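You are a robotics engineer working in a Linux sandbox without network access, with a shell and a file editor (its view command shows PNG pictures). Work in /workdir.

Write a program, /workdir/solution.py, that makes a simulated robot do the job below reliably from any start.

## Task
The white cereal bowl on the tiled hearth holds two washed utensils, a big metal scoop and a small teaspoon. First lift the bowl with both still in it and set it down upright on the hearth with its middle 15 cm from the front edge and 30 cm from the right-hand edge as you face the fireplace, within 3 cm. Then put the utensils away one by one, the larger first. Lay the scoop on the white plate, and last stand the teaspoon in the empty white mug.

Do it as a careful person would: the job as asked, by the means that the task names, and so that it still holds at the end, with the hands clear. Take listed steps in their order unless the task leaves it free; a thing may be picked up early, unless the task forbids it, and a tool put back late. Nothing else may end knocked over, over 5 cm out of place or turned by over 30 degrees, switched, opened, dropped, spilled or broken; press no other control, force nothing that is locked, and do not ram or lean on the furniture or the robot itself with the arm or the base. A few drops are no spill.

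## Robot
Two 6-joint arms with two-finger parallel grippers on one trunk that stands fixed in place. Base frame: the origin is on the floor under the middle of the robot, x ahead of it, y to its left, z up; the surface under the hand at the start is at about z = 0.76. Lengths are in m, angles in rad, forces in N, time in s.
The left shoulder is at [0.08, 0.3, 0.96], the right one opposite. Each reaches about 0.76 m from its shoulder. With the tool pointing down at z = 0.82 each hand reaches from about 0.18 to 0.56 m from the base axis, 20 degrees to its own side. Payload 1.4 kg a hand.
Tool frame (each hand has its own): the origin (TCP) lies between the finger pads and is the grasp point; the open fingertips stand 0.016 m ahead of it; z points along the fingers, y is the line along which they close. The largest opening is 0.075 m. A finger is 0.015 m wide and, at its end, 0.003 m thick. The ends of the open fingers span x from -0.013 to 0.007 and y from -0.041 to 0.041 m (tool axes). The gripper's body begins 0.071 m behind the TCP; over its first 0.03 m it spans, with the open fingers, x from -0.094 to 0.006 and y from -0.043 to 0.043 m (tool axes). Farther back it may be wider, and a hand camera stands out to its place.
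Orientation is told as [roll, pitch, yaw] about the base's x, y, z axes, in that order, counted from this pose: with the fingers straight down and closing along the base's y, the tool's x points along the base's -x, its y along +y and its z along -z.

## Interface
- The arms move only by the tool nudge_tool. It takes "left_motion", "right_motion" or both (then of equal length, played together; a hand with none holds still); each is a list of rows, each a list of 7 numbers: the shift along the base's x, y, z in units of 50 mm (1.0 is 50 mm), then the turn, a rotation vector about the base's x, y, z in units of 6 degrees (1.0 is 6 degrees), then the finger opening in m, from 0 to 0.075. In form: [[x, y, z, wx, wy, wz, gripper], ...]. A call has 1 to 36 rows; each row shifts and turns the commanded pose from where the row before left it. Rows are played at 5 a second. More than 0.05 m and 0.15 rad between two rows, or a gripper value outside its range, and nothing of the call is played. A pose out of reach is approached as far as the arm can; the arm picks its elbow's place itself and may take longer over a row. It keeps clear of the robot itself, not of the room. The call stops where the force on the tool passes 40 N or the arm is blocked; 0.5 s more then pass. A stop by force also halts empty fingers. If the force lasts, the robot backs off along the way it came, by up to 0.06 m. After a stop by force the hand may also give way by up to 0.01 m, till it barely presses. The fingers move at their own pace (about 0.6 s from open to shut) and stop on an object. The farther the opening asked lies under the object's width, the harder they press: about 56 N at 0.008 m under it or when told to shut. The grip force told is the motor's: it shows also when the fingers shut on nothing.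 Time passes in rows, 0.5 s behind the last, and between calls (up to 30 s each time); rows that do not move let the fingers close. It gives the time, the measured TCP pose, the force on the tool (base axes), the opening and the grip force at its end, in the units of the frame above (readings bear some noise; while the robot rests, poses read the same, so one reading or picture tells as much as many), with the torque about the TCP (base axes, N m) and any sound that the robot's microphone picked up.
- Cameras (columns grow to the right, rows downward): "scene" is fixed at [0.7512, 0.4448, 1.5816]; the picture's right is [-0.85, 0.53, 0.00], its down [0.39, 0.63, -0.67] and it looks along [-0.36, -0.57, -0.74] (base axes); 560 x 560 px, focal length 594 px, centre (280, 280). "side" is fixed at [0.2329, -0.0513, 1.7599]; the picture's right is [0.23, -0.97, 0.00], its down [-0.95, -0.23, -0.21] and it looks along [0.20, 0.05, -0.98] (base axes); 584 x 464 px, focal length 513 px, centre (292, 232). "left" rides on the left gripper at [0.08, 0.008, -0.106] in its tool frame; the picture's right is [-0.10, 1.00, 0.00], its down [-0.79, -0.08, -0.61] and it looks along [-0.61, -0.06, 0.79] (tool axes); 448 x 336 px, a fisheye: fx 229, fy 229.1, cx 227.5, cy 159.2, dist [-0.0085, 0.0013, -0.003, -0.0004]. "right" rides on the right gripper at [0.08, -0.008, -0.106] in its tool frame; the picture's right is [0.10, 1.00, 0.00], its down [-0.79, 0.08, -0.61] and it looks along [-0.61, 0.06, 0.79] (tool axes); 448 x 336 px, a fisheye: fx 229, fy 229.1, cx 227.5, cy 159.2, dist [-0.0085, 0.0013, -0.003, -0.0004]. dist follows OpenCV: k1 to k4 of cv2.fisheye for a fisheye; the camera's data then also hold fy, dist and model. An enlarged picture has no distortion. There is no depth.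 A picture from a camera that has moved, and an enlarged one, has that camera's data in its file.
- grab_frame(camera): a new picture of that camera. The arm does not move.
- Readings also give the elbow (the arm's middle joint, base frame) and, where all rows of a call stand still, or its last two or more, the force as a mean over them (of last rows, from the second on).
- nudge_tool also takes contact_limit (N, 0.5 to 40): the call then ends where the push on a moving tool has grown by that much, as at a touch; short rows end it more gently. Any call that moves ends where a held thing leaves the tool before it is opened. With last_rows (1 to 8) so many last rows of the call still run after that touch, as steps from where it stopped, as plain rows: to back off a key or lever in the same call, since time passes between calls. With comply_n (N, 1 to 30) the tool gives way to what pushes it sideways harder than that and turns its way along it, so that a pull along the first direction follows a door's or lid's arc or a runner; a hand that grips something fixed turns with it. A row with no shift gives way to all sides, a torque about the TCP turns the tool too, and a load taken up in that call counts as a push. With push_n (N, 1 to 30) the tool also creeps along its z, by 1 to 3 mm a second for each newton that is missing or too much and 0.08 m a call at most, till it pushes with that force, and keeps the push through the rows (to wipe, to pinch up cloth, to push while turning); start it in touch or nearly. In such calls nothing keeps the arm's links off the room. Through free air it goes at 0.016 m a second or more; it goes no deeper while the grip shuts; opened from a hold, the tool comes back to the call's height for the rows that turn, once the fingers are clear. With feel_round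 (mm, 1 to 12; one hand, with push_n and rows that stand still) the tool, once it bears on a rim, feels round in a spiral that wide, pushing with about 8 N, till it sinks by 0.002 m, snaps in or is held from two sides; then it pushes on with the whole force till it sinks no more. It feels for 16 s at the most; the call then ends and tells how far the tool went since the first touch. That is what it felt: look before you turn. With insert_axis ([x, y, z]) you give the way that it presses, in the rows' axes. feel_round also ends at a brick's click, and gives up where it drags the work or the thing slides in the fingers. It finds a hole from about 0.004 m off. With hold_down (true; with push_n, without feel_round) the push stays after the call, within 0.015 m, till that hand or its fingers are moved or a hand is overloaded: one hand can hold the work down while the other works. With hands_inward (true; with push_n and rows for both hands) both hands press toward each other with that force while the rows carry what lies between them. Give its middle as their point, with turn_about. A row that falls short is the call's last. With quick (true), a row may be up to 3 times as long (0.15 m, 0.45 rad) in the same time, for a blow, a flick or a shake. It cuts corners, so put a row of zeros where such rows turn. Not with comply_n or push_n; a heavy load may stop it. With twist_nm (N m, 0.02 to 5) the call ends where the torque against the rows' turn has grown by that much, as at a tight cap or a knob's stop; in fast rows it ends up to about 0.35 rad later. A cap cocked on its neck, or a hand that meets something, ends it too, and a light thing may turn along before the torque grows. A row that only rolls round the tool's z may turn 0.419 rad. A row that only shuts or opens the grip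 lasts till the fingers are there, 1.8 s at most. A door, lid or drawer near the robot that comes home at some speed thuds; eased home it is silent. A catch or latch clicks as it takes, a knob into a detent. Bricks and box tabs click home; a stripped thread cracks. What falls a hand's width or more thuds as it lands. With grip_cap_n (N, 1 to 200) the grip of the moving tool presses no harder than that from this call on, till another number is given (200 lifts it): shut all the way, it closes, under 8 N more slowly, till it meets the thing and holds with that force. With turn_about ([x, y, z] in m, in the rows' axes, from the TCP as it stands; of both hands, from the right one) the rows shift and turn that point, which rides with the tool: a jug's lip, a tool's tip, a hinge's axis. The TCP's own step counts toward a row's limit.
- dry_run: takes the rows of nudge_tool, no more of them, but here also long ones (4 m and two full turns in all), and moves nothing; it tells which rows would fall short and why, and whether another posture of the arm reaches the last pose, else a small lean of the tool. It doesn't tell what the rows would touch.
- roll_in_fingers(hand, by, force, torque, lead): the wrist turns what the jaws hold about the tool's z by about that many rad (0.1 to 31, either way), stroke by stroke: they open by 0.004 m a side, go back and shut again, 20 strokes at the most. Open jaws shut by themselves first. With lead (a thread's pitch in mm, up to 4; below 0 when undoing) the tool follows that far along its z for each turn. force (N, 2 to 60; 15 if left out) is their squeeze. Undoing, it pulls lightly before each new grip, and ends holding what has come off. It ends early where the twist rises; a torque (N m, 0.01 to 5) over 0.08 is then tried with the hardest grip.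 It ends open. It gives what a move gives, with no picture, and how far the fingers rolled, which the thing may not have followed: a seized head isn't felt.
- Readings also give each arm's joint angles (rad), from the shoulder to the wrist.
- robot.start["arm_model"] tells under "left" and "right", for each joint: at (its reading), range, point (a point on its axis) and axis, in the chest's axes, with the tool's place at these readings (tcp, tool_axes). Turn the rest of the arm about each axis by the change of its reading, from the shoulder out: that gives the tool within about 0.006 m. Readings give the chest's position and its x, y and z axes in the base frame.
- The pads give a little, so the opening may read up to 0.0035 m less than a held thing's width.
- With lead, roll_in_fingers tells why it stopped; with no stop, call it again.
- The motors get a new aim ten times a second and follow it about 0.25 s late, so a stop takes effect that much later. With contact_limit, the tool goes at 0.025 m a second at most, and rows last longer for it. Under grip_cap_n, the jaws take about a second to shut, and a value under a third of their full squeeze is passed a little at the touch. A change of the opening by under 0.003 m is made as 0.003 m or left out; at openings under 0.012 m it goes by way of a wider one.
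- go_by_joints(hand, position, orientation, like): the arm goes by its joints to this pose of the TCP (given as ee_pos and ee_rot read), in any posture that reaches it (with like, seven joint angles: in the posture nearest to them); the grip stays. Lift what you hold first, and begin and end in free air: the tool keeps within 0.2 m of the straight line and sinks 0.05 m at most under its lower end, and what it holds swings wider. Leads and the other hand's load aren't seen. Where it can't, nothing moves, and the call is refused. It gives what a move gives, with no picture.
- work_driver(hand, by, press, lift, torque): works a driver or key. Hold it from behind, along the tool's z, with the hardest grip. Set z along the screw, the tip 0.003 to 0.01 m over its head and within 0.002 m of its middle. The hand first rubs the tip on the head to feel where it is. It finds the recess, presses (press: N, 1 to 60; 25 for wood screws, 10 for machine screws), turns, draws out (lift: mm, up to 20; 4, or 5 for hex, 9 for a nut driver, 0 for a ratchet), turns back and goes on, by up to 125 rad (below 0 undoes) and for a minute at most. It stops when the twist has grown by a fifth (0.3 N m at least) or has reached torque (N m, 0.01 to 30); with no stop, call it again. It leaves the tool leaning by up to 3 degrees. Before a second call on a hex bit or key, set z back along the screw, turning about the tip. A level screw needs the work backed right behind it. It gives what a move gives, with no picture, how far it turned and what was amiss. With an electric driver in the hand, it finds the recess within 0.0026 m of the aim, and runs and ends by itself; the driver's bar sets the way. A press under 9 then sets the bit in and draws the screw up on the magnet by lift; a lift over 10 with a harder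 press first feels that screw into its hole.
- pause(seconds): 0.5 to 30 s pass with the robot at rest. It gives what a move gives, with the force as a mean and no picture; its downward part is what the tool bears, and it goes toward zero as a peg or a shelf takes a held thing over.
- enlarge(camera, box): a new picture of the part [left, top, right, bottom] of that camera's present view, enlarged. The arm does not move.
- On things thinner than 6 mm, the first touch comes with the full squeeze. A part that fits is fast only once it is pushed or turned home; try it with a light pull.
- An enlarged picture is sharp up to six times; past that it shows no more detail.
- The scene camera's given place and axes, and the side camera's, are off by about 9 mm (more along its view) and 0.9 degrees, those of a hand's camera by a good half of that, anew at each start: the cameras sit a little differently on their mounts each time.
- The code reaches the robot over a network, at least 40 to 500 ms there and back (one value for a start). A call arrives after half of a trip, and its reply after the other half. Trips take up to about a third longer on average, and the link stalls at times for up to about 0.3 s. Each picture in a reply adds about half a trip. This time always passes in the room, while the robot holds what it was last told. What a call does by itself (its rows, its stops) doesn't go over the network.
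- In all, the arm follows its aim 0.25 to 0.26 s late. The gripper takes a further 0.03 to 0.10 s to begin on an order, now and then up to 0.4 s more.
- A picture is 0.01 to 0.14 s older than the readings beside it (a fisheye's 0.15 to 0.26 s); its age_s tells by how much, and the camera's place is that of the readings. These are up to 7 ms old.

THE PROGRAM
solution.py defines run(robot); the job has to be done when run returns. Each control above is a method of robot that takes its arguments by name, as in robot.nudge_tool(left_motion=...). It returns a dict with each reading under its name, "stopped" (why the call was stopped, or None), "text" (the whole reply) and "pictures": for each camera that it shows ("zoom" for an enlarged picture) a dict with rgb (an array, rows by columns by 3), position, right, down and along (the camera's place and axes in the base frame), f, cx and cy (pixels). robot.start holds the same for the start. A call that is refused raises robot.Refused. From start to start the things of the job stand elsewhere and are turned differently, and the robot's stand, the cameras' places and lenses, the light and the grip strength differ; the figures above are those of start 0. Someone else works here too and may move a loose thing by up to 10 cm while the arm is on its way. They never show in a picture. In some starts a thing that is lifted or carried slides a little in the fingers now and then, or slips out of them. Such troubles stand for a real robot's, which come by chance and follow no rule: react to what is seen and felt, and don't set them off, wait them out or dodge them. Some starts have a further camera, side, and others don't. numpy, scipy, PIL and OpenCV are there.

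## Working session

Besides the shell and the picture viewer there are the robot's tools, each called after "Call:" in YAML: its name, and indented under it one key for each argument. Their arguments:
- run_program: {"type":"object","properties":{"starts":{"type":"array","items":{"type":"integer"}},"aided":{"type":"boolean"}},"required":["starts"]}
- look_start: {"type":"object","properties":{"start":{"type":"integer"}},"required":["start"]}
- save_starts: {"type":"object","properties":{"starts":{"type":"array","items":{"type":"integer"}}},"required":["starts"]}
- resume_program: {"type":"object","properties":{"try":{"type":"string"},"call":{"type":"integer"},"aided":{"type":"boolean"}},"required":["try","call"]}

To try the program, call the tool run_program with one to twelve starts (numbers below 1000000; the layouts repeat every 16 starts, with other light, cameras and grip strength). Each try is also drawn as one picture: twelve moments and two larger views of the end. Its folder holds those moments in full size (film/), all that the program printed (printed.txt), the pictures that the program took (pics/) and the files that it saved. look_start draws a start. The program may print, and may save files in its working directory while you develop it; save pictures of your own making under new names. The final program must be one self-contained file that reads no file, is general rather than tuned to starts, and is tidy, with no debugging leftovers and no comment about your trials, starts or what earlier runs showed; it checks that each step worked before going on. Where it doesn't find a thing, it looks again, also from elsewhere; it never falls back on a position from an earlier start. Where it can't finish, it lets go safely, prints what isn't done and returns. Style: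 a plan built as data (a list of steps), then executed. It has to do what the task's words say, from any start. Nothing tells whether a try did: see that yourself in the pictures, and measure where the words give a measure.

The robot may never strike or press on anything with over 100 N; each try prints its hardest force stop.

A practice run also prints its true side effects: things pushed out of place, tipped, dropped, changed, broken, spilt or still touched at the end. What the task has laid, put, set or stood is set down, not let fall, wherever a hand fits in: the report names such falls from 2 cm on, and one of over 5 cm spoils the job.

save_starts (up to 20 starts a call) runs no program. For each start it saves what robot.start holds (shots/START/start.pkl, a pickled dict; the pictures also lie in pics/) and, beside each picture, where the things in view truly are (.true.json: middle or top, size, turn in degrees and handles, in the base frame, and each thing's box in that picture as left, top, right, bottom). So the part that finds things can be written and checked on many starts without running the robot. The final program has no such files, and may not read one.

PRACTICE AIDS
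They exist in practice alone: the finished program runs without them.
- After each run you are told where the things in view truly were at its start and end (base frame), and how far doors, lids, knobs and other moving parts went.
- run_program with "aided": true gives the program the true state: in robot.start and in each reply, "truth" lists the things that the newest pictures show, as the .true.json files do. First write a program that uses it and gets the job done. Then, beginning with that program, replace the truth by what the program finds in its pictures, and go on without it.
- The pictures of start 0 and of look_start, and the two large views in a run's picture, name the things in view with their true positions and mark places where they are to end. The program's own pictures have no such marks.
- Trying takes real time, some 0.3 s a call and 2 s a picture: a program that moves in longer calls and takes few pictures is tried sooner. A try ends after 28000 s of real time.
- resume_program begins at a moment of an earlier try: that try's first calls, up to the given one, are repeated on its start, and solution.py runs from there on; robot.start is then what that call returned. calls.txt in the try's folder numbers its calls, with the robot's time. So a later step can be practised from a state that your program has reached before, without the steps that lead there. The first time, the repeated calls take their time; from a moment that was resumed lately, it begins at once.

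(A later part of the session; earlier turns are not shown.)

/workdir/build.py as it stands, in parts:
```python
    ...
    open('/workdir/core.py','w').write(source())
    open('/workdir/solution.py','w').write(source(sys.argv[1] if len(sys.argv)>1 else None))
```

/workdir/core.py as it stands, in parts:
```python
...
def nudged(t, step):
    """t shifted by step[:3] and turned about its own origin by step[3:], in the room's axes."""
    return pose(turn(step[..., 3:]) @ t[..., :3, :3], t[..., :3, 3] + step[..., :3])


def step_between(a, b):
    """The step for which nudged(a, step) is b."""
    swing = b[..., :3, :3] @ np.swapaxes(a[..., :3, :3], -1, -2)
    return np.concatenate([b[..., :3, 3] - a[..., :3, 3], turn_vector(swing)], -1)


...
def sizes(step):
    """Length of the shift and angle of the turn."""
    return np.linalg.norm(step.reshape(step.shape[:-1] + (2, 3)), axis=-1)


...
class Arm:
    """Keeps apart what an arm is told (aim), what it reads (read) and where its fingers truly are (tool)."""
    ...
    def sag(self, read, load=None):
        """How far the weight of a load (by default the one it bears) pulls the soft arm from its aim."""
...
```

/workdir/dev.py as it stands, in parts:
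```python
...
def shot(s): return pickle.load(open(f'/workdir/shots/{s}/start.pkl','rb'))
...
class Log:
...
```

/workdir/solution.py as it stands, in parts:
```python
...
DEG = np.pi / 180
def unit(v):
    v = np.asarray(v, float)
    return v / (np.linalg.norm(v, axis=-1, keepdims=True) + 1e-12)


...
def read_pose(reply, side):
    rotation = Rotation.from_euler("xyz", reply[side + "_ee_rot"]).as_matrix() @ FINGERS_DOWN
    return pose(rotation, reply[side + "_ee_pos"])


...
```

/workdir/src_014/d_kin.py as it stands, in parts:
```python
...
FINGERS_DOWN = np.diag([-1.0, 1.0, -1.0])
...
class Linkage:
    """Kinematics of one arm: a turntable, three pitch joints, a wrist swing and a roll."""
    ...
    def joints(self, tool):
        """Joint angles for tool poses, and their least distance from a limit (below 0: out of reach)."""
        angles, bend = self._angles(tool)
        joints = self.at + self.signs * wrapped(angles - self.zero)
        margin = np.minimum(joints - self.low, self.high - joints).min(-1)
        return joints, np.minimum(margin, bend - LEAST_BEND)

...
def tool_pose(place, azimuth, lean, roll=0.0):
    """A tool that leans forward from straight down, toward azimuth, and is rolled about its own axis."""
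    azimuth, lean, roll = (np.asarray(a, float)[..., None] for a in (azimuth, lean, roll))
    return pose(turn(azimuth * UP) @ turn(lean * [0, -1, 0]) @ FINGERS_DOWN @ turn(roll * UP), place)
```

```bash
cd /workdir && cat > t_lag2.py <<'EOF'
from dev import *; from core import *; import sys
np.set_printoptions(precision=3,suppress=True,linewidth=220)
for run in sys.argv[1:]:
    L=Log(run); s=int(run.split('start')[1])%16
    sh=shot(s); links={k:Linkage(sh['arm_model'][k],np.array(sh['chest position'])) for k in ('left','right')}
    print('==',run)
    for e in L.log:
        if e['tag']!='play': continue
        if 'bowl' in e['load']:
            a=Arm.__new__(Arm); a.link=links[e['side']]; a.load=e['load']; a.bearing=True
            rd=e['read']
            lag=step_between(rd,e['aims'][-1]); sg=a.sag(rd)
            top=sizes(step_between(rd,e['aims'])).max(0)
            q=a.link.joints(rd)[0]
            dq=a.link.joints(e['aims'][-1])[0]-q
            dsag=a.link.joints(nudged(rd,-sg))[0]-q
            print(e['n'],'STOP' if e['stop'] else '    ','z%.3f'%e['tool'][2,3],'lag',sizes(lag),'top',top,'sag',sizes(sg),'dq',dq,'dsag',dsag,'q',q.round(2))
EOF
OMP_NUM_THREADS=1 python t_lag2.py 017_start6 017_start9 017_start3 017_start11; cat src/d_kin.py
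```

```text
== 017_start6
34      z0.814 lag [0.048 0.139] top [0.055 0.162] sag [0.063 0.191] dq [ 0.001 -0.034 -0.017 -0.076 -0.004  0.028] dsag [ 0.001 -0.015 -0.062 -0.1   -0.003  0.035] q [0.38 1.11 0.93 0.3  1.91 0.92]
36 STOP z0.813 lag [0.064 0.169] top [0.072 0.194] sag [0.063 0.19 ] dq [ 0.002 -0.055 -0.022 -0.079 -0.006  0.031] dsag [ 0.001 -0.015 -0.062 -0.098 -0.003  0.035] q [0.38 1.12 0.9  0.34 1.92 0.92]
56      z0.810 lag [0.052 0.144] top [0.058 0.161] sag [0.065 0.182] dq [ 0.002 -0.032 -0.019 -0.088  0.016 -0.031] dsag [-0.001 -0.014 -0.065 -0.096  0.017 -0.039] q [ 0.52  1.15  0.98  0.    1.53 -0.49]
57      z0.820 lag [0.058 0.156] top [0.065 0.174] sag [0.065 0.182] dq [-0.    -0.041 -0.017 -0.092  0.018 -0.033] dsag [-0.001 -0.014 -0.066 -0.096  0.017 -0.039] q [ 0.53  1.14  0.95  0.04  1.53 -0.49]
58      z0.826 lag [0.069 0.168] top [0.074 0.182] sag [0.064 0.179] dq [ 0.001 -0.061 -0.017 -0.085  0.02  -0.03 ] dsag [-0.001 -0.016 -0.061 -0.096  0.018 -0.039] q [ 0.53  1.1   0.99  0.07  1.53 -0.49]
60 STOP z0.819 lag [0.079 0.212] top [0.096 0.251] sag [0.061 0.173] dq [ 0.003 -0.063 -0.021 -0.117  0.037 -0.045] dsag [-0.001 -0.017 -0.056 -0.093  0.019 -0.037] q [ 0.53  1.09  1.    0.12  1.51 -0.47]
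80      z0.831 lag [0.027 0.088] top [0.029 0.092] sag [0.059 0.179] dq [ 0.002 -0.034  0.02  -0.071 -0.017 -0.002] dsag [-0.    -0.017 -0.06  -0.099 -0.019 -0.006] q [0.35 1.12 0.88 0.56 1.35 1.92]
81      z0.838 lag [0.047 0.143] top [0.05  0.154] sag [0.059 0.179] dq [ 0.003 -0.039 -0.004 -0.097 -0.017 -0.005] dsag [-0.    -0.016 -0.062 -0.098 -0.019 -0.006] q [0.35 1.13 0.84 0.59 1.35 1.92]
82      z0.837 lag [0.047 0.115] top [0.055 0.186] sag [0.056 0.173] dq [ 0.003 -0.057 -0.004 -0.052 -0.018 -0.   ] dsag [-0.    -0.019 -0.054 -0.098 -0.019 -0.007] q [0.35 1.09 0.9  0.62 1.35 1.92]
83      z0.840 lag [0.048 0.112] top [0.048 0.142] sag [0.055 0.17 ] dq [ 0.003 -0.059 -0.009 -0.042 -0.016  0.   ] dsag [-0.    -0.02  -0.051 -0.096 -0.02  -0.007] q [0.35 1.07 0.91 0.66 1.35 1.93]
89      z0.934 lag [0.034 0.121] top [0.209 0.487] sag [0.034 0.125] dq [-0.005 -0.053 -0.004 -0.064 -0.011 -0.005] dsag [ 0.    -0.025 -0.022 -0.076 -0.016  0.004] q [0.17 0.52 1.36 0.96 1.54 1.44]
90      z0.981 lag [0.019 0.086] top [0.276 0.377] sag [0.024 0.102] dq [-0.002 -0.041 -0.005 -0.036 -0.026  0.   ] dsag [ 0.    -0.021 -0.018 -0.06  -0.025  0.011] q [-0.39  0.13  1.65  1.06  1.6   0.67]
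91      z0.984 lag [0.015 0.065] top [0.191 0.248] sag [0.023 0.095] dq [-0.003 -0.014 -0.012 -0.029 -0.036  0.002] dsag [ 0.    -0.02  -0.017 -0.053 -0.028  0.013] q [-0.88  0.1   1.66  0.98  1.57  0.04]
== 017_start9
34      z0.813 lag [0.052 0.158] top [0.056 0.169] sag [0.06  0.178] dq [-0.    -0.035 -0.017 -0.092  0.009 -0.031] dsag [-0.001 -0.013 -0.067 -0.083  0.004 -0.034] q [ 0.35  1.26  0.76  0.34  1.2  -0.71]
35      z0.814 lag [0.065 0.18 ] top [0.069 0.192] sag [0.058 0.175] dq [-0.    -0.043 -0.037 -0.086  0.005 -0.032] dsag [-0.001 -0.013 -0.067 -0.081  0.004 -0.033] q [ 0.35  1.27  0.74  0.38  1.2  -0.7 ]
36      z0.836 lag [0.063 0.179] top [0.074 0.209] sag [0.058 0.175] dq [-0.001 -0.043 -0.036 -0.085  0.007 -0.034] dsag [-0.001 -0.014 -0.063 -0.083  0.004 -0.033] q [ 0.35  1.21  0.76  0.42  1.21 -0.7 ]
42      z0.916 lag [0.029 0.093] top [0.247 1.133] sag [0.024 0.083] dq [-0.006 -0.035 -0.015 -0.034  0.038 -0.017] dsag [-0.    -0.021 -0.018 -0.037  0.034 -0.02 ] q [0.33 0.39 1.71 0.52 1.68 0.17]
43      z0.955 lag [0.017 0.059] top [0.229 0.698] sag [0.011 0.042] dq [-0.003 -0.021 -0.027 -0.004  0.025 -0.018] dsag [-0.    -0.015 -0.014 -0.001  0.029 -0.01 ] q [-0.22  0.07  1.86  0.91  1.63  0.3 ]
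44      z0.978 lag [0.013 0.043] top [0.163 0.416] sag [0.009 0.035] dq [-0.004 -0.003 -0.035  0.005  0.026 -0.014] dsag [ 0.    -0.015 -0.013  0.013  0.031 -0.005] q [-0.76  0.2   1.61  1.17  1.57  0.13]
== 017_start3
34      z0.816 lag [0.05  0.139] top [0.051 0.143] sag [0.06 0.16] dq [-0.    -0.02  -0.031 -0.088  0.025 -0.038] dsag [-0.001 -0.019 -0.054 -0.089  0.021 -0.041] q [ 0.08  1.14  1.09 -0.22  1.78 -0.17]
35      z0.825 lag [0.053 0.14 ] top [0.055 0.146] sag [0.061 0.161] dq [-0.    -0.037 -0.012 -0.092  0.022 -0.04 ] dsag [-0.001 -0.018 -0.056 -0.089  0.02  -0.041] q [ 0.08  1.14  1.06 -0.2   1.77 -0.17]
36      z0.828 lag [0.064 0.145] top [0.064 0.165] sag [0.06  0.158] dq [ 0.    -0.062 -0.009 -0.074  0.027 -0.04 ] dsag [-0.001 -0.019 -0.053 -0.089  0.022 -0.041] q [ 0.08  1.1   1.1  -0.17  1.78 -0.17]
37      z0.835 lag [0.062 0.142] top [0.068 0.155] sag [0.059 0.158] dq [-0.001 -0.059 -0.012 -0.071  0.028 -0.037] dsag [-0.001 -0.019 -0.051 -0.089  0.023 -0.041] q [ 0.08  1.08  1.11 -0.15  1.78 -0.17]
43      z0.911 lag [0.031 0.088] top [0.235 0.711] sag [0.03  0.095] dq [ 0.001 -0.044 -0.012 -0.026  0.039 -0.018] dsag [-0.    -0.02  -0.02  -0.052  0.034 -0.027] q [-0.07  0.34  1.79  0.29  1.83  0.31]
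44      z0.980 lag [0.013 0.049] top [0.321 0.673] sag [0.014 0.057] dq [-0.001 -0.011 -0.022 -0.006  0.028 -0.011] dsag [-0.    -0.017 -0.015 -0.016  0.028 -0.012] q [-0.9   0.1   1.69  0.98  1.54  0.11]
== 017_start11
35      z0.821 lag [0.044 0.145] top [0.044 0.145] sag [0.055 0.167] dq [ 0.    -0.031 -0.01  -0.1   -0.02  -0.008] dsag [-0.    -0.019 -0.054 -0.091 -0.022 -0.006] q [0.34 1.14 0.85 0.64 1.33 1.92]
36      z0.828 lag [0.053 0.15 ] top [0.053 0.152] sag [0.055 0.168] dq [-0.001 -0.032 -0.04  -0.074 -0.022 -0.008] dsag [-0.    -0.019 -0.055 -0.091 -0.022 -0.006] q [0.34 1.14 0.84 0.65 1.33 1.92]
37      z0.832 lag [0.063 0.166] top [0.063 0.193] sag [0.052 0.163] dq [-0.    -0.061 -0.025 -0.075 -0.019 -0.01 ] dsag [-0.    -0.02  -0.051 -0.088 -0.023 -0.007] q [0.34 1.12 0.83 0.72 1.33 1.92]
38      z0.844 lag [0.06  0.166] top [0.065 0.18 ] sag [0.052 0.163] dq [-0.001 -0.053 -0.028 -0.081 -0.017 -0.01 ] dsag [-0.    -0.02  -0.05  -0.09  -0.023 -0.006] q [0.34 1.09 0.85 0.73 1.33 1.91]
44      z0.904 lag [0.028 0.105] top [0.331 0.53 ] sag [0.029 0.11 ] dq [-0.007 -0.043 -0.011 -0.045 -0.034 -0.008] dsag [ 0.    -0.022 -0.02  -0.063 -0.035  0.006] q [-0.12  0.35  1.71  0.83  1.46  1.12]
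45      z0.977 lag [0.022 0.079] top [0.336 0.508] sag [0.02  0.084] dq [-0.004 -0.013 -0.037 -0.022 -0.033  0.   ] dsag [ 0.    -0.019 -0.017 -0.04  -0.035  0.014] q [-0.89  0.13  1.67  0.99  1.55  0.05]

# ----------------------------------------------------------------------------- arm kinematics

FINGERS_DOWN = np.diag([-1.0, 1.0, -1.0])
MOVING = [0, 1, 3, 4, 5, 6]
LEAST_BEND = 0.52  # with a straighter elbow the readings can't be trusted


class Linkage:
    """Kinematics of one arm: a turntable, three pitch joints, a wrist swing and a roll."""

    def __init__(self, model, chest):
        self.at = np.array(model["at"])[MOVING]
        self.low, self.high = np.array(model["range"])[MOVING].T
        self.points = np.array(model["point"])[MOVING] + chest
        self.axes = unit(np.array(model["axis"])[MOVING])
        rotation = Rotation.from_matrix(np.array(model["tool_axes"]).T).as_matrix()
        self.home = pose(rotation, np.array(model["tcp"]) + chest)
        base, shoulder, elbow, forearm_end, swing, roll = self.points
        wrist = roll + self.axes[5] * ((swing - roll) @ self.axes[5])
        self.base = np.r_[base[:2], shoulder[2]]
        self.offset = np.linalg.norm(shoulder - self.base)
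        self.lengths = np.linalg.norm(np.diff([shoulder, elbow, forearm_end, wrist], axis=0), axis=1)
        self.wrist_in_tool = carry(inverse(self.home), wrist[None])[0]
        self.zero, _ = self._angles(self.home)
        moved = [self._angles(self.tool(self.at + 0.01 * e))[0] - self.zero for e in np.eye(6)]
        self.signs = np.sign(np.diag(moved))

    def _angles(self, tool):
        """Joint angles up to sign and zero, and the elbow's bend (below 0: beyond a straight arm)."""
        wrist = tool[..., :3, :3] @ self.wrist_in_tool + tool[..., :3, 3] - self.base
        azimuth = np.arctan2(wrist[..., 1], wrist[..., 0])
        out = heading(azimuth)
        side = np.cross(UP, out)
        along = tool[..., :3, 2]
        hand = np.arctan2(np.sum(along * out, -1), -along[..., 2])
        upper, fore, last = self.lengths
        r = np.sum(wrist * out, -1) - self.offset - last * np.sin(hand)
        h = wrist[..., 2] + last * np.cos(hand)
        span = np.hypot(r, h)
        bend = np.arccos(np.clip((span ** 2 - upper ** 2 - fore ** 2) / (2 * upper * fore), -1, 1))
        lift = np.arctan2(h, r) + np.arctan2(fore * np.sin(bend), upper + fore * np.cos(bend))
        swing = np.arcsin(np.clip(np.sum(along * side, -1), -1, 1))
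        hinge = unit(np.cross(side, along))
        roll = np.arctan2(np.sum(hinge * tool[..., :3, 1], -1), np.sum(hinge * tool[..., :3, 0], -1))
        return np.stack([azimuth, lift, bend, hand - lift + bend, swing, roll], -1), np.where(
            bend > 0, bend, 10 * (upper + fore - span))

    def joints(self, tool):
        """Joint angles for tool poses, and their least distance from a limit (below 0: out of reach)."""
        angles, bend = self._angles(tool)
        joints = self.at + self.signs * wrapped(angles - self.zero)
        margin = np.minimum(joints - self.low, self.high - joints).min(-1)
        return joints, np.minimum(margin, bend - LEAST_BEND)

    def frames(self, joints):
        """How each link has moved from its place in the model."""
        moved, result = np.eye(4), []
        for k in range(6):
            rotation = turn((joints[..., k, None] - self.at[k]) * self.axes[k])
            moved = moved @ pose(rotation, self.points[k] - rotation @ self.points[k])
            result.append(moved)
        return result

    def tool(self, joints):
        return self.frames(joints)[-1] @ self.home

    def hinges(self, joints):
        """Points and axes of the six joints."""
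        frames = np.stack(self.frames(joints), -3)
        axes = np.einsum("...kij,kj->...ki", frames[..., :3, :3], self.axes)
        return np.einsum("...kij,kj->...ki", frames[..., :3, :3], self.points) + frames[..., :3, 3], axes


def read_pose(reply, side):
    rotation = Rotation.from_euler("xyz", reply[side + "_ee_rot"]).as_matrix() @ FINGERS_DOWN
    return pose(rotation, reply[side + "_ee_pos"])


def tool_pose(place, azimuth, lean, roll=0.0):
    """A tool that leans forward from straight down, toward azimuth, and is rolled about its own axis."""
    azimuth, lean, roll = (np.asarray(a, float)[..., None] for a in (azimuth, lean, roll))
    return pose(turn(azimuth * UP) @ turn(lean * [0, -1, 0]) @ FINGERS_DOWN @ turn(roll * UP), place)
```

```bash
cd /workdir && cat > t_mk.py <<'EOF'
from dev import *; from core import *
L=Log('017_start6')
pl={e['n']:e for e in L.log if e['tag']=='play'}
a0=pl[34]['aims'][-1]; aims=pl[36]['aims']
steps=step_between(np.r_[[a0],aims[:-1]],aims)/np.repeat([0.05,6*DEG],3)
np.set_printoptions(precision=3,suppress=True,linewidth=200)
print(steps)
src=''.join(open(f'src/{f}.py').read() for f in ('a_geom','d_kin'))
src+=f'''
A0=np.array({a0.tolist()}); AIMS=np.array({aims.tolist()})
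def sizes(step): return np.linalg.norm(step.reshape(step.shape[:-1] + (2, 3)), axis=-1)
def run(robot):
    np.set_printoptions(precision=3,suppress=True,linewidth=200)
    aim=A0
    print('start',read_pose(robot.start,'right')[:3,3],step_between(read_pose(robot.start,'right'),aim), robot.start['right_joint angles'])
    for part in PARTS:
        aims=AIMS[part]
        steps=step_between(np.r_[[aim],aims[:-1]],aims)/np.repeat([0.05,6*DEG],3)
        r=robot.nudge_tool(right_motion=np.c_[steps,np.zeros(len(steps))].tolist()); aim=aims[-1]
        rd=read_pose(r,'right'); print(part,r['time'],r['stopped'],rd[:3,3],step_between(rd,aim),sizes(step_between(rd,aim)),r['right_contact_force'],r['right_joint angles'])
        if r['stopped']: print(r['text']); break
PARTS=[list(range(11))]
'''
open('exp.py','w').write(src); open('solution.py','w').write(src)
EOF
OMP_NUM_THREADS=1 python t_mk.py
```

```text
[[ 0.008  0.003  0.028  0.011 -0.021 -0.002]
 [ 0.017  0.007  0.057  0.022 -0.041 -0.004]
 [ 0.025  0.01   0.085  0.033 -0.062 -0.007]
 [ 0.034  0.014  0.114  0.044 -0.083 -0.009]
 [ 0.025  0.01   0.085  0.033 -0.062 -0.007]
 [ 0.017  0.007  0.057  0.022 -0.041 -0.004]
 [ 0.008  0.003  0.028  0.011 -0.021 -0.002]
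 [ 0.     0.     0.     0.     0.     0.   ]
 [-0.026 -0.012 -0.046 -0.039  0.068  0.008]
 [-0.026 -0.012 -0.046 -0.039  0.068  0.008]
 [-0.026 -0.012 -0.046 -0.039  0.068  0.008]]
```

Call:
resume_program:
  try: "017_start6"
  call: 34
  aided: true

```text
start 6: the program ran to its end; ended at 106 s after 1 calls; force stops 0; side effects: snack bowl is still touched; picture: runs/018_start6/film.png
truly, at the start (base frame, m): cereal bowl middle [0.71, -0.03, 0.794], turned -90.0 degrees; hearth front strip top [0.495, 0.35, 0.76], turned -90.0 degrees; popcorn scoop middle [0.734, -0.033, 0.841], turned -78.0 degrees; side plate middle [0.556, 0.211, 0.77], turned 151.0 degrees; teaspoon middle [0.71, -0.031, 0.824], turned -90.0 degrees; mug middle [0.451, -0.147, 0.807], turned 177.0 degrees; tumbler middle [0.71, -0.35, 0.806], turned -90.0 degrees; salt shaker middle [0.69, -0.17, 0.804], turned -90.0 degrees
truly, at the end (base frame, m): cereal bowl middle [0.713, -0.025, 0.802], turned -88.0 degrees; hearth front strip top [0.495, 0.35, 0.76], turned -90.0 degrees; popcorn scoop middle [0.736, -0.031, 0.85], turned -72.0 degrees; side plate middle [0.556, 0.211, 0.77], turned 151.0 degrees; teaspoon middle [0.711, -0.026, 0.832], turned -89.0 degrees; mug middle [0.451, -0.147, 0.807], turned 177.0 degrees; salt shaker middle [0.69, -0.17, 0.804], turned -90.0 degrees; tumbler middle [0.71, -0.35, 0.806], turned -90.0 degrees; orange drink can middle [0.961, 0.232, 0.825], turned -108.0 degrees; coaster middle [1.055, -0.29, 0.763], turned -90.0 degrees
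start [ 0.678 -0.079  0.829] [ 0.02   0.01   0.042  0.072 -0.119 -0.013] [0.379, 1.11, 0.0, 0.937, 0.304, 1.915, 0.925]
[0, 1, 2, 3, 4, 5, 6, 7, 8, 9, 10] 105.8 None [ 0.677 -0.08   0.835] [ 0.023  0.012  0.053  0.082 -0.142 -0.012] [0.059 0.164] [-7.0, -3.0, -4.5] [0.379, 1.107, 0.0, 0.915, 0.339, 1.915, 0.925]
```

```bash
cd /workdir && cat > exp_body.py <<'EOF'
def sizes(step): return np.linalg.norm(step.reshape(step.shape[:-1] + (2, 3)), axis=-1)
def run(robot):
    np.set_printoptions(precision=3,suppress=True,linewidth=200)
    link=Linkage(robot.start['arm_model']['left'],np.array(robot.start['chest position']))
    S={}
    def goto(T):
        a=Rotation.from_matrix(T[:3,:3]@FINGERS_DOWN).as_euler('xyz')
        r=robot.go_by_joints(hand='left',position=T[:3,3].tolist(),orientation=a.tolist()); S['aim']=T; S['r']=r
    def play(steps,say=None):
        steps=np.array(steps,float)
        before=read_pose(S['r'],'left')
        for s in steps: S['aim']=nudged(S['aim'],s)
        r=robot.nudge_tool(left_motion=np.c_[steps/np.repeat([0.05,6*DEG],3),np.zeros(len(steps))].tolist()); t=r['time']-S['r']['time']; S['r']=r
        rd=read_pose(r,'left')
        if say: print(say,len(steps),'dt%.1f'%t,(r['stopped'] or '')[:18],'moved',sizes(step_between(before,rd)),'lag',sizes(step_between(rd,S['aim'])),'dq',link.joints(S['aim'])[0]-link.joints(rd)[0],'Fz%.0f'%r['left_contact_force'][2])
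        return r['stopped']
    dn=lambda d,n:[[0,0,-d/n,0,0,0]]*n
    for lean,x in ((0.9,0.68),):
        T=tool_pose([x,0.45,0.83],0.2,lean,0)
        goto(T); play(dn(0.045,5),'touch')
        play(dn(0.04,5),'A')
        for k in range(14):
            if play(dn(0.008,1),'A'): break
        for D in (0.05,0.06,0.07,0.08,0.1):
            play(dn(-0.12,6)); goto(T); play(dn(0.06,5),'touch'); play(dn(D,8),'B%.2f'%D)
        for D in (0.08,0.1,0.13):
            play(dn(-0.12,6)); goto(T); play(dn(0.06,5),'touch'); play(dn(D,8)+dn(0,3)+dn(0.055-D,3),'C%.2f'%D)
        play(dn(-0.12,6))
EOF
cat src/a_geom.py src/d_kin.py exp_body.py > solution.py
```

```text
(no output)
```

Call:
run_program:
  starts: [6]
  aided: true

```text
start 6: the program ran to its end; ended at 64 s after 47 calls; force stops 11, the hardest at 40 N; side effects: none; picture: runs/019_start6/film.png
truly, at the start (base frame, m): cereal bowl middle [0.71, -0.03, 0.794], turned -90.0 degrees; hearth front strip top [0.495, 0.35, 0.76], turned -90.0 degrees; popcorn scoop middle [0.734, -0.033, 0.841], turned -78.0 degrees; side plate middle [0.556, 0.211, 0.77], turned 151.0 degrees; teaspoon middle [0.71, -0.031, 0.824], turned -90.0 degrees; mug middle [0.451, -0.147, 0.807], turned 177.0 degrees; tumbler middle [0.71, -0.35, 0.806], turned -90.0 degrees; salt shaker middle [0.69, -0.17, 0.804], turned -90.0 degrees
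truly, at the end (base frame, m): cereal bowl middle [0.71, -0.03, 0.794], turned -90.0 degrees; hearth front strip top [0.495, 0.35, 0.76], turned -90.0 degrees; popcorn scoop middle [0.734, -0.033, 0.841], turned -78.0 degrees; side plate middle [0.556, 0.211, 0.77], turned 151.0 degrees; teaspoon middle [0.71, -0.031, 0.824], turned -90.0 degrees; mug middle [0.451, -0.147, 0.807], turned 177.0 degrees; popcorn bowl middle [0.853, 0.498, 0.825], turned -87.0 degrees; tumbler middle [0.71, -0.35, 0.806], turned -90.0 degrees; salt shaker middle [0.69, -0.17, 0.804], turned -90.0 degrees; orange drink can middle [0.961, 0.232, 0.825], turned -108.0 degrees; battery lid middle [0.787, 0.85, 0.782], turned to -0.0 degrees (shut 0.0, open 120.0); selector fourth input button middle [1.098, 0.451, 1.016], slid to -0.0 (shut 0.0, open 0.003); selector fifth input button middle [1.098, 0.435, 1.016], slid to -0.0 (shut 0.0, open 0.003); selector third input button middle [1.098, 0.468, 1.016], slid to -0.0 (shut 0.0, open 0.003); selector sixth input button middle [1.098, 0.418, 1.016], slid to -0.0 (shut 0.0, open 0.003); selector second input button middle [1.098, 0.484, 1.016], slid to -0.0 (shut 0.0, open 0.003)
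truly, parts that move: tracking knob turns from -90 (shut) to 90 (open) degrees: -0 at the start, -0 to -0 on the way, -0 at the end; battery lid turns from 0 (shut) to 120 (open) degrees: -0 at the start, -0 to -0 on the way, -0 at the end; cassette slot flap turns from 0 (shut) to 90 (open) degrees: -0 at the start, -0 to -0 on the way, -0 at the end; selector fourth input button slides from 0 (shut) to 3 (open) mm: -0 at the start, -0 to -0 on the way, -0 at the end; selector fifth input button slides from 0 (shut) to 3 (open) mm: -0 at the start, -0 to -0 on the way, -0 at the end; selector third input button slides from 0 (shut) to 3 (open) mm: -0 at the start, -0 to -0 on the way, -0 at the end; selector second input button slides from 0 (shut) to 3 (open) mm: -0 at the start, -0 to -0 on the way, -0 at the end; selector sixth input button slides from 0 (shut) to 3 (open) mm: -0 at the start, -0 to -0 on the way, -0 at the end
  0.039  0.087 -0.     0.001] Fz16
A 1 dt0.8  moved [0.001 0.002] lag [0.114 0.227] dq [0.    0.118 0.037 0.072 0.001 0.002] Fz18
A 1 dt0.8  moved [0.003 0.001] lag [0.122 0.227] dq [0.001 0.129 0.047 0.051 0.003 0.002] Fz20
A 1 dt0.9  moved [0.002 0.002] lag [0.129 0.228] dq [0.001 0.145 0.045 0.039 0.001 0.002] Fz23
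A 1 dt0.8  moved [0.003 0.001] lag [0.137 0.229] dq [-0.001  0.156  0.054  0.018 -0.001  0.003] Fz26
A 1 dt0.8  moved [0.002 0.002] lag [0.144 0.23 ] dq [0.    0.171 0.054 0.004 0.001 0.004] Fz27
A 1 dt1.3 stopped in row 1 ( moved [0.011 0.013] lag [0.163 0.242] dq [-0.001  0.205  0.053 -0.017  0.001  0.001] Fz3
touch 5 dt1.6  moved [0.03  0.045] lag [0.023 0.032] dq [-0.001  0.04  -0.006 -0.003 -0.     0.002] Fz5
B0.05 8 dt1.8 stopped in row 6 ( moved [0.011 0.049] lag [0.076 0.081] dq [-0.001  0.141 -0.018 -0.042  0.001  0.002] Fz2
touch 5 dt1.6  moved [0.048 0.012] lag [0.023 0.023] dq [ 0.002  0.034  0.013 -0.024  0.001  0.003] Fz5
B0.06 8 dt1.6 stopped in row 5 ( moved [0.011 0.046] lag [0.086 0.069] dq [ 0.001  0.162 -0.008 -0.085  0.002  0.003] Fz1
touch 5 dt1.6  moved [0.05  0.014] lag [0.023 0.037] dq [ 0.001  0.042 -0.013  0.008  0.002  0.003] Fz5
B0.07 8 dt1.3 stopped in row 4 ( moved [0.007 0.026] lag [0.095 0.063] dq [ 0.001  0.208 -0.053 -0.091  0.004  0.003] Fz1
touch 5 dt1.7 stopped in row 5 ( moved [0.045 0.005] lag [0.025 0.021] dq [ 0.     0.043  0.008 -0.03   0.002  0.002] Fz-0
B0.08 8 dt1.7 stopped in row 6 ( moved [0.014 0.063] lag [0.106 0.084] dq [ 0.001  0.213 -0.036 -0.093  0.006  0.003] Fz1
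touch 5 dt1.7 stopped in row 5 ( moved [0.047 0.002] lag [0.026 0.023] dq [ 0.001  0.044  0.007 -0.028  0.003  0.002] Fz1
B0.10 8 dt1.8 stopped in row 5 ( moved [0.014 0.061] lag [0.126 0.084] dq [ 0.002  0.275 -0.077 -0.114  0.004  0.002] Fz1
touch 5 dt1.8 stopped in row 5 ( moved [0.047 0.003] lag [0.025 0.016] dq [ 0.004  0.04   0.016 -0.04   0.004  0.002] Fz0
C0.08 14 dt1.6 stopped in row 5 ( moved [0.01  0.051] lag [0.081 0.067] dq [ 0.003  0.153 -0.009 -0.077  0.005  0.002] Fz1
touch 5 dt1.7  moved [0.048 0.016] lag [0.023 0.032] dq [ 0.001  0.039 -0.002 -0.005  0.002  0.002] Fz5
C0.10 14 dt1.4 stopped in row 5 ( moved [0.013 0.063] lag [0.082 0.095] dq [ 0.002  0.15  -0.025 -0.03   0.005  0.002] Fz1
touch 5 dt1.6  moved [0.047 0.014] lag [0.023 0.032] dq [ 0.002  0.039 -0.003 -0.004  0.005  0.002] Fz6
C0.13 14 dt1.1 stopped in row 3 ( moved [0.007 0.031] lag [0.08  0.063] dq [ 0.003  0.164 -0.028 -0.073  0.007  0.001] Fz0
```

```bash
cd /workdir && head -14 runs/019_start6/printed.txt; grep -h "STOP" runs/*/log.txt | cut -c1-190 | sort | uniq | head -60
```

```text
touch 5 dt1.6  moved [0.025 0.032] lag [0.029 0.041] dq [ 0.002  0.04   0.013 -0.012  0.    -0.001] Fz6
A 5 dt1.6  moved [0.021 0.105] lag [0.067 0.146] dq [ 0.001  0.069  0.017  0.06  -0.001 -0.001] Fz9
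A 1 dt0.9  moved [0.006 0.027] lag [0.077 0.173] dq [ 0.001  0.072  0.024  0.077 -0.001 -0.001] Fz9
A 1 dt0.8  moved [0.004 0.025] lag [0.085 0.198] dq [0.002 0.079 0.02  0.099 0.001 0.   ] Fz13
A 1 dt0.8  moved [0.004 0.021] lag [0.093 0.219] dq [ 0.     0.084  0.024  0.111 -0.     0.   ] Fz10
A 1 dt0.8  moved [0.004 0.009] lag [0.1   0.228] dq [0.002 0.09  0.03  0.108 0.003 0.001] Fz12
A 1 dt0.9  moved [0.002 0.002] lag [0.107 0.227] dq [ 0.001  0.102  0.039  0.087 -0.     0.001] Fz16
A 1 dt0.8  moved [0.001 0.002] lag [0.114 0.227] dq [0.    0.118 0.037 0.072 0.001 0.002] Fz18
A 1 dt0.8  moved [0.003 0.001] lag [0.122 0.227] dq [0.001 0.129 0.047 0.051 0.003 0.002] Fz20
A 1 dt0.9  moved [0.002 0.002] lag [0.129 0.228] dq [0.001 0.145 0.045 0.039 0.001 0.002] Fz23
A 1 dt0.8  moved [0.003 0.001] lag [0.137 0.229] dq [-0.001  0.156  0.054  0.018 -0.001  0.003] Fz26
A 1 dt0.8  moved [0.002 0.002] lag [0.144 0.23 ] dq [0.    0.171 0.054 0.004 0.001 0.004] Fz27
A 1 dt1.3 stopped in row 1 ( moved [0.011 0.013] lag [0.163 0.242] dq [-0.001  0.205  0.053 -0.017  0.001  0.001] Fz3
touch 5 dt1.6  moved [0.03  0.045] lag [0.023 0.032] dq [-0.001  0.04  -0.006 -0.003 -0.     0.002] Fz5
[148 t=387]   STOP stopped in row 9 (right hand): the held thing left the tool; the commanded pose is now the measured one
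[188 t=450]   STOP stopped in row 3 (left hand): the force on the tool passed its limit at 40 N (the readings are from after the stop); the commanded pose is now the measured one
[30 t=61] STOP stopped in row 18 (right hand): the arm was blocked; the commanded pose is now the measured one
[34 t=119]   STOP stopped in row 15 (right hand): the arm was blocked; the commanded pose is now the measured one
[35 t=106]   STOP stopped in row 11 (right hand): the arm was blocked; the commanded pose is now the measured one
[36 t=126]   STOP stopped in row 7 (right hand): the arm was blocked; the commanded pose is now the measured one
[36 t=69] STOP stopped in row 13 (left hand): the held thing left the tool; the commanded pose is now the measured one
[42 t=124]   STOP stopped in row 7 (left hand): the arm was blocked; the commanded pose is now the measured one
[59 t=170]   STOP stopped in row 10 (right hand): the arm was blocked; the commanded pose is now the measured one
[87 t=151] STOP stopped in row 10 (right hand): the held thing left the tool; the commanded pose is now the measured one
```

```bash
cd /workdir && python - <<'EOF'
s=open('exp.py').read()
s=s[:s.index('def run(robot):')]
s+='''
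def run(robot):
    np.set_printoptions(precision=3,suppress=True,linewidth=200)
    rng=np.random.default_rng(1); S=dict(aim=A0,r=robot.start); f=open('exp.txt','w')
    def play(aims,say=None):
        steps=step_between(np.r_[[S['aim']],aims[:-1]],aims)/np.repeat([0.05,6*DEG],3)
        b=read_pose(S['r'],'right'); l0=sizes(step_between(b,S['aim']))
        r=robot.nudge_tool(right_motion=np.c_[steps,np.zeros(len(steps))].tolist()); S['aim']=aims[-1]; t=r['time']-S['r']['time']; S['r']=r
        rd=read_pose(r,'right')
        if say or r['stopped']: print(say,len(aims),'dt%.1f'%(t-0.2*len(aims)),(r['stopped'] or '')[8:50],'lag0',l0,'moved',step_between(b,rd)[2].round(3),sizes(step_between(b,rd)),'lag',sizes(step_between(rd,S['aim'])),'F',r['right_contact_force'],r['right_width'],file=f,flush=True)
        if r['stopped']:
            a=Rotation.from_matrix(LOW[:3,:3]@FINGERS_DOWN).as_euler('xyz')
            S['r']=robot.go_by_joints(hand='right',position=LOW[:3,3].tolist(),orientation=a.tolist(),like=r['right_joint angles']); S['aim']=LOW
    def line(a,b,n): return nudged(a,np.linspace(0,1,n+1)[1:,None]*step_between(a,b))
    rd=read_pose(robot.start,'right'); lag=step_between(rd,A0)
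    LOW=nudged(rd,0.5*lag)
    for k in range(45):
        play(line(S['aim'],LOW,6)); play(line(LOW,A0,4))
        D=rng.choice([0.01,0.02,0.03,0.045]); R=rng.choice([0,0.02,0.05]); n=rng.choice([1,3,7,12]); z=rng.choice([0,0,4])
        n=max(n,int(D/0.012)+1)
        top=nudged(A0,np.r_[0,0,D,unit(lag[3:])*R])
        play(np.r_[line(A0,top,n),line(top,top,z)],f'D{D} R{R} z{z}')
    play(line(S['aim'],LOW,6))
'''
open('solution.py','w').write(s)
EOF
```

```text
(no output)
```

Call:
resume_program:
  try: "017_start6"
  call: 34
  aided: true

```text
start 6: the program ran to its end; ended at 371 s after 144 calls; force stops 0; side effects: snack bowl is still touched; picture: runs/020_start6/film.png
truly, at the start (base frame, m): cereal bowl middle [0.71, -0.03, 0.794], turned -90.0 degrees; hearth front strip top [0.495, 0.35, 0.76], turned -90.0 degrees; popcorn scoop middle [0.734, -0.033, 0.841], turned -78.0 degrees; side plate middle [0.556, 0.211, 0.77], turned 151.0 degrees; teaspoon middle [0.71, -0.031, 0.824], turned -90.0 degrees; mug middle [0.451, -0.147, 0.807], turned 177.0 degrees; tumbler middle [0.71, -0.35, 0.806], turned -90.0 degrees; salt shaker middle [0.69, -0.17, 0.804], turned -90.0 degrees
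truly, at the end (base frame, m): cereal bowl middle [0.71, -0.028, 0.797], turned -89.0 degrees; hearth front strip top [0.495, 0.35, 0.76], turned -90.0 degrees; popcorn scoop middle [0.731, -0.05, 0.843], turned -77.0 degrees; side plate middle [0.556, 0.211, 0.77], turned 151.0 degrees; teaspoon middle [0.709, -0.029, 0.827], turned -90.0 degrees; mug middle [0.451, -0.147, 0.807], turned 177.0 degrees; salt shaker middle [0.69, -0.17, 0.804], turned -90.0 degrees; tumbler middle [0.71, -0.35, 0.806], turned -90.0 degrees; orange drink can middle [0.961, 0.232, 0.825], turned -108.0 degrees; coaster middle [1.055, -0.29, 0.763], turned -90.0 degrees; orange can ring pull middle [0.964, 0.231, 0.888], turned to -0.0 degrees (shut 0.0, open 100.0)
truly, parts that move: orange can ring pull turns from 0 (shut) to 100 (open) degrees: -0 at the start, -0 to -0 on the way, -0 at the end
```

```bash
cd /workdir && cat runs/020_start6/exp.txt
```

```text
D0.02 R0.02 z4 16 dt0.6  lag0 [0.048 0.148] moved 0.001 [0.003 0.007] lag [0.066 0.174] F [9.1, 3.1, -6.0] 0.0104
D0.01 R0.0 z4 16 dt0.6  lag0 [0.05  0.156] moved 0.001 [0.001 0.002] lag [0.058 0.158] F [-4.9, -2.2, -5.2] 0.0104
D0.01 R0.0 z0 12 dt0.6  lag0 [0.05 0.15] moved 0.003 [0.003 0.009] lag [0.056 0.159] F [4.5, 1.9, -3.6] 0.0104
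D0.02 R0.05 z0 3 dt0.6  lag0 [0.05  0.149] moved 0.001 [0.002 0.022] lag [0.067 0.178] F [9.7, 4.5, -5.8] 0.0104
D0.03 R0.02 z0 3 dt1.1 in row 3 (right hand): the arm was blocked lag0 [0.05  0.156] moved -0.001 [0.007 0.045] lag [0.081 0.22 ] F [1.7, 1.2, 0.5] 0.0104
D0.045 R0.05 z0 12 dt1.1 in row 12 (right hand): the arm was blocke lag0 [0.05  0.153] moved -0.001 [0.016 0.075] lag [0.097 0.278] F [-0.2, -0.9, -1.0] 0.0104
D0.045 R0.0 z4 8 dt0.7  lag0 [0.051 0.16 ] moved 0.037 [0.037 0.003] lag [0.057 0.163] F [-5.2, -1.8, -6.0] 0.0104
D0.01 R0.0 z0 1 dt0.6  lag0 [0.05  0.155] moved 0.001 [0.003 0.013] lag [0.059 0.168] F [0.7, 0.5, -5.5] 0.0104
D0.045 R0.0 z0 4 dt0.7  lag0 [0.05  0.151] moved 0.027 [0.027 0.024] lag [0.067 0.174] F [12.1, 5.0, -6.8] 0.0104
D0.045 R0.0 z0 7 dt0.6  lag0 [0.05  0.157] moved 0.028 [0.028 0.021] lag [0.066 0.178] F [-1.4, 0.0, -5.6] 0.0104
D0.01 R0.05 z0 1 dt0.6  lag0 [0.051 0.163] moved 0.0 [0.004 0.05 ] lag [0.057 0.163] F [16.5, 7.0, -5.8] 0.0104
D0.02 R0.02 z4 6 dt0.6  lag0 [0.051 0.156] moved 0.001 [0.001 0.002] lag [0.067 0.173] F [2.6, 1.0, -7.0] 0.0104
D0.03 R0.05 z4 7 dt0.7  lag0 [0.052 0.155] moved 0.008 [0.008 0.008] lag [0.071 0.199] F [3.2, 2.4, -7.5] 0.0104
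D0.02 R0.02 z0 12 dt1.2 in row 12 (right hand): the arm was blocke lag0 [0.05  0.162] moved -0.004 [0.005 0.018] lag [0.072 0.2  ] F [1.5, 1.0, -0.1] 0.0104
D0.03 R0.0 z4 7 dt0.6  lag0 [0.051 0.16 ] moved 0.016 [0.016 0.014] lag [0.064 0.173] F [-3.8, -1.6, -5.5] 0.0104
D0.02 R0.02 z0 3 dt0.6  lag0 [0.049 0.156] moved 0.001 [0.001 0.005] lag [0.067 0.177] F [12.4, 5.0, -5.6] 0.0104
D0.02 R0.02 z4 7 dt1.1 in row 7 (right hand): the arm was blocked lag0 [0.05  0.154] moved -0.003 [0.003 0.012] lag [0.071 0.185] F [1.1, 0.5, -0.3] 0.0104
D0.02 R0.02 z4 16 dt0.7  lag0 [0.05  0.153] moved 0.005 [0.005 0.004] lag [0.064 0.177] F [3.9, 1.4, -5.9] 0.0104
D0.02 R0.0 z0 7 dt0.7  lag0 [0.05  0.151] moved 0.005 [0.006 0.022] lag [0.064 0.173] F [-10.4, -4.3, -5.7] 0.0104
D0.045 R0.02 z0 4 dt0.6  lag0 [0.049 0.152] moved 0.021 [0.021 0.02 ] lag [0.072 0.191] F [8.3, 4.1, -7.1] 0.0104
D0.02 R0.02 z4 16 dt1.1 in row 16 (right hand): the arm was blocke lag0 [0.051 0.163] moved -0.002 [0.004 0.017] lag [0.072 0.2  ] F [1.4, -0.4, 0.4] 0.0104
D0.01 R0.02 z0 12 dt0.6  lag0 [0.05  0.155] moved -0.0 [0.002 0.009] lag [0.058 0.166] F [8.3, 4.1, -4.3] 0.0104
D0.02 R0.05 z0 7 dt0.6  lag0 [0.05  0.155] moved 0.002 [0.002 0.027] lag [0.067 0.179] F [11.7, 4.3, -6.9] 0.0104
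D0.03 R0.02 z4 16 dt1.1 in row 16 (right hand): the arm was blocke lag0 [0.049 0.156] moved -0.003 [0.01  0.056] lag [0.083 0.231] F [-1.1, -0.6, 0.1] 0.0104
D0.01 R0.0 z4 11 dt0.6  lag0 [0.049 0.154] moved 0.003 [0.003 0.007] lag [0.056 0.161] F [-6.7, -3.1, -4.8] 0.0104
D0.01 R0.05 z4 16 dt0.6  lag0 [0.051 0.155] moved 0.0 [0.003 0.046] lag [0.058 0.159] F [8.9, 3.9, -4.9] 0.0104
D0.045 R0.0 z4 11 dt0.6  lag0 [0.052 0.159] moved 0.04 [0.04  0.004] lag [0.055 0.162] F [-6.9, -3.1, -5.2] 0.0104
D0.02 R0.0 z0 3 dt0.8  lag0 [0.05 0.16] moved 0.005 [0.005 0.017] lag [0.064 0.178] F [-11.3, -4.8, -5.1] 0.0104
D0.01 R0.05 z4 11 dt0.6  lag0 [0.051 0.16 ] moved 0.0 [0.003 0.053] lag [0.058 0.157] F [8.3, 3.0, -4.7] 0.0104
D0.045 R0.05 z0 4 dt0.7  lag0 [0.051 0.161] moved 0.02 [0.02 0.02] lag [0.073 0.192] F [15.9, 7.0, -7.0] 0.0104
D0.03 R0.0 z0 12 dt0.7  lag0 [0.051 0.161] moved 0.014 [0.014 0.017] lag [0.065 0.178] F [5.3, 1.5, -5.1] 0.0104
D0.045 R0.02 z4 8 dt1.2 in row 8 (right hand): the arm was blocked lag0 [0.051 0.16 ] moved -0.0 [0.017 0.097] lag [0.099 0.277] F [-0.3, -0.7, -0.8] 0.0104
D0.02 R0.05 z0 12 dt0.6  lag0 [0.051 0.16 ] moved 0.002 [0.003 0.031] lag [0.067 0.179] F [8.8, 3.9, -6.9] 0.0104
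D0.02 R0.0 z0 7 dt0.6  lag0 [0.051 0.163] moved 0.015 [0.015 0.   ] lag [0.054 0.163] F [-6.5, -2.3, -5.4] 0.0104
D0.045 R0.05 z4 16 dt0.7  lag0 [0.051 0.168] moved 0.026 [0.026 0.03 ] lag [0.067 0.188] F [6.4, 2.3, -6.0] 0.0104
D0.045 R0.0 z0 4 dt0.7  lag0 [0.05  0.161] moved 0.034 [0.035 0.005] lag [0.057 0.165] F [-6.2, -2.7, -5.7] 0.0104
D0.02 R0.05 z0 12 dt0.6  lag0 [0.051 0.156] moved 0.002 [0.003 0.018] lag [0.068 0.19 ] F [9.4, 4.0, -4.9] 0.0104
D0.03 R0.02 z0 12 dt0.6  lag0 [0.051 0.172] moved 0.01 [0.01  0.003] lag [0.069 0.193] F [6.4, 2.7, -8.5] 0.0104
D0.02 R0.05 z4 7 dt0.6  lag0 [0.051 0.17 ] moved 0.001 [0.001 0.03 ] lag [0.068 0.191] F [7.7, 2.3, -6.5] 0.0104
D0.045 R0.05 z4 8 dt0.6  lag0 [0.053 0.172] moved 0.025 [0.025 0.027] lag [0.069 0.197] F [4.6, 2.7, -6.4] 0.0104
D0.01 R0.02 z0 3 dt0.6  lag0 [0.049 0.168] moved -0.002 [0.003 0.012] lag [0.06  0.179] F [5.4, 2.3, -5.1] 0.0104
D0.03 R0.05 z0 12 dt1.1 in row 12 (right hand): the arm was blocke lag0 [0.051 0.17 ] moved -0.003 [0.011 0.04 ] lag [0.085 0.26 ] F [-4.7, -1.9, 0.2] 0.0104
D0.045 R0.05 z0 4 dt0.6  lag0 [0.05  0.157] moved 0.023 [0.023 0.021] lag [0.07  0.187] F [7.0, 2.2, -6.3] 0.0104
D0.045 R0.05 z0 4 dt0.7  lag0 [0.05 0.16] moved 0.024 [0.024 0.027] lag [0.068 0.183] F [17.6, 7.3, -6.3] 0.0104
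D0.01 R0.02 z0 12 dt0.6  lag0 [0.053 0.166] moved 0.001 [0.003 0.018] lag [0.059 0.169] F [0.6, 0.2, -5.1] 0.0104
```

```bash
cd /workdir && python - <<'EOF'
s=open('exp_body.py').read()
s=s[:s.index("    for lean,x in")]
s=s.replace("(r['stopped'] or '')[:18]","(r['stopped'] or '')[11:62]").replace(",'dq',link.joints(S['aim'])[0]-link.joints(rd)[0]","")
s+='''
    T=tool_pose([0.68,0.45,0.83],0.2,0.9,0)
    ax=np.array([-np.sin(0.2),np.cos(0.2),0])
    rot=lambda a,n:[np.r_[0,0,0,ax*a/n]]*n
    tests=dict(zero=dn(0,4),down20=dn(0.02,6),down15=dn(0.015,1),rot01=rot(0.01,1),rot03=rot(0.03,3),rotm03=rot(-0.03,3),both=np.array(dn(0.02,6))+rot(0.02,6),up=dn(-0.012,3),down30=dn(0.03,12))
    for name,t in tests.items():
        goto(T); play(dn(0.045,9)); play(dn(0.04,9))
        for k in range(3): play(dn(0.008,1),'  pre' if k==2 else None)
        play(t,name); play(dn(-0.15,8))
'''
open('solution.py','w').write(open('src/a_geom.py').read()+open('src/d_kin.py').read()+s)
EOF
```

```text
(no output)
```

Call:
run_program:
  starts: [6]
  aided: true

```text
start 6: the program ran to its end; ended at 109 s after 72 calls; force stops 8, the hardest at 40 N; side effects: none; picture: runs/021_start6/film.png
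truly, at the start (base frame, m): cereal bowl middle [0.71, -0.03, 0.794], turned -90.0 degrees; hearth front strip top [0.495, 0.35, 0.76], turned -90.0 degrees; popcorn scoop middle [0.734, -0.033, 0.841], turned -78.0 degrees; side plate middle [0.556, 0.211, 0.77], turned 151.0 degrees; teaspoon middle [0.71, -0.031, 0.824], turned -90.0 degrees; mug middle [0.451, -0.147, 0.807], turned 177.0 degrees; tumbler middle [0.71, -0.35, 0.806], turned -90.0 degrees; salt shaker middle [0.69, -0.17, 0.804], turned -90.0 degrees
truly, at the end (base frame, m): cereal bowl middle [0.71, -0.03, 0.794], turned -90.0 degrees; hearth front strip top [0.495, 0.35, 0.76], turned -90.0 degrees; popcorn scoop middle [0.734, -0.033, 0.841], turned -78.0 degrees; side plate middle [0.556, 0.211, 0.77], turned 151.0 degrees; teaspoon middle [0.71, -0.031, 0.824], turned -90.0 degrees; mug middle [0.451, -0.147, 0.807], turned 177.0 degrees; popcorn bowl middle [0.857, 0.499, 0.825], turned -87.0 degrees; tumbler middle [0.71, -0.35, 0.806], turned -90.0 degrees; salt shaker middle [0.69, -0.17, 0.804], turned -90.0 degrees; orange drink can middle [0.961, 0.232, 0.825], turned -108.0 degrees; tracking knob middle [1.079, 0.469, 0.933], turned to -0.0 degrees (shut -90.0, open 90.0); selector fourth input button middle [1.098, 0.451, 1.016], slid to -0.0 (shut 0.0, open 0.003); selector fifth input button middle [1.098, 0.435, 1.016], slid to -0.0 (shut 0.0, open 0.003); selector third input button middle [1.098, 0.468, 1.016], slid to -0.0 (shut 0.0, open 0.003); selector sixth input button middle [1.098, 0.418, 1.016], slid to -0.0 (shut 0.0, open 0.003); selector second input button middle [1.098, 0.484, 1.016], slid to -0.0 (shut 0.0, open 0.003)
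truly, parts that move: tracking knob turns from -90 (shut) to 90 (open) degrees: -0 at the start, -0 to -0 on the way, -0 at the end; battery lid turns from 0 (shut) to 120 (open) degrees: -0 at the start, -0 to -0 on the way, -0 at the end; cassette slot flap turns from 0 (shut) to 90 (open) degrees: -0 at the start, -0 to -0 on the way, -0 at the end; selector fourth input button slides from 0 (shut) to 3 (open) mm: -0 at the start, -0 to -0 on the way, -0 at the end; selector fifth input button slides from 0 (shut) to 3 (open) mm: -0 at the start, -0 to -0 on the way, -0 at the end; selector third input button slides from 0 (shut) to 3 (open) mm: -0 at the start, -0 to -0 on the way, -0 at the end; selector sixth input button slides from 0 (shut) to 3 (open) mm: -0 at the start, -0 to -0 on the way, -0 at the end; selector second input button slides from 0 (shut) to 3 (open) mm: -0 at the start, -0 to -0 on the way, -0 at the end
  pre 1 dt0.8  moved [0.005 0.02 ] lag [0.094 0.22 ] Fz10
zero 4 dt1.4  moved [0.    0.002] lag [0.094 0.222] Fz11
  pre 1 dt0.8  moved [0.005 0.018] lag [0.073 0.116] Fz15
down20 6 dt1.5 row 5 (left hand): the force on the tool passed its moved [0.011 0.042] lag [0.1   0.158] Fz1
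  pre 1 dt0.8  moved [0.004 0.018] lag [0.073 0.123] Fz20
down15 1 dt1.1 row 1 (left hand): the force on the tool passed its moved [0.013 0.031] lag [0.098 0.154] Fz-3
  pre 1 dt0.9  moved [0.001 0.001] lag [0.077 0.114] Fz4
rot01 1 dt0.8  moved [0.    0.004] lag [0.077 0.122] Fz2
  pre 1 dt0.9  moved [0.001 0.005] lag [0.078 0.121] Fz2
rot03 3 dt1.2  moved [0.001 0.018] lag [0.077 0.133] Fz3
  pre 1 dt0.8  moved [0.004 0.019] lag [0.073 0.119] Fz10
rotm03 3 dt1.2  moved [0.004 0.035] lag [0.075 0.124] Fz13
  pre 1 dt0.8  moved [0.001 0.005] lag [0.078 0.119] Fz2
both 6 dt1.9  moved [0.004 0.012] lag [0.096 0.151] Fz8
  pre 1 dt0.8  moved [0.001 0.005] lag [0.075 0.09 ] Fz5
up 3 dt1.3  moved [0.001 0.   ] lag [0.064 0.09 ] Fz0
  pre 1 dt1.1 row 1 (left hand): the force on the tool passed its moved [0.007 0.027] lag [0.079 0.128] Fz2
down30 12 dt3.0  moved [0.006 0.028] lag [0.107 0.156] Fz9
```

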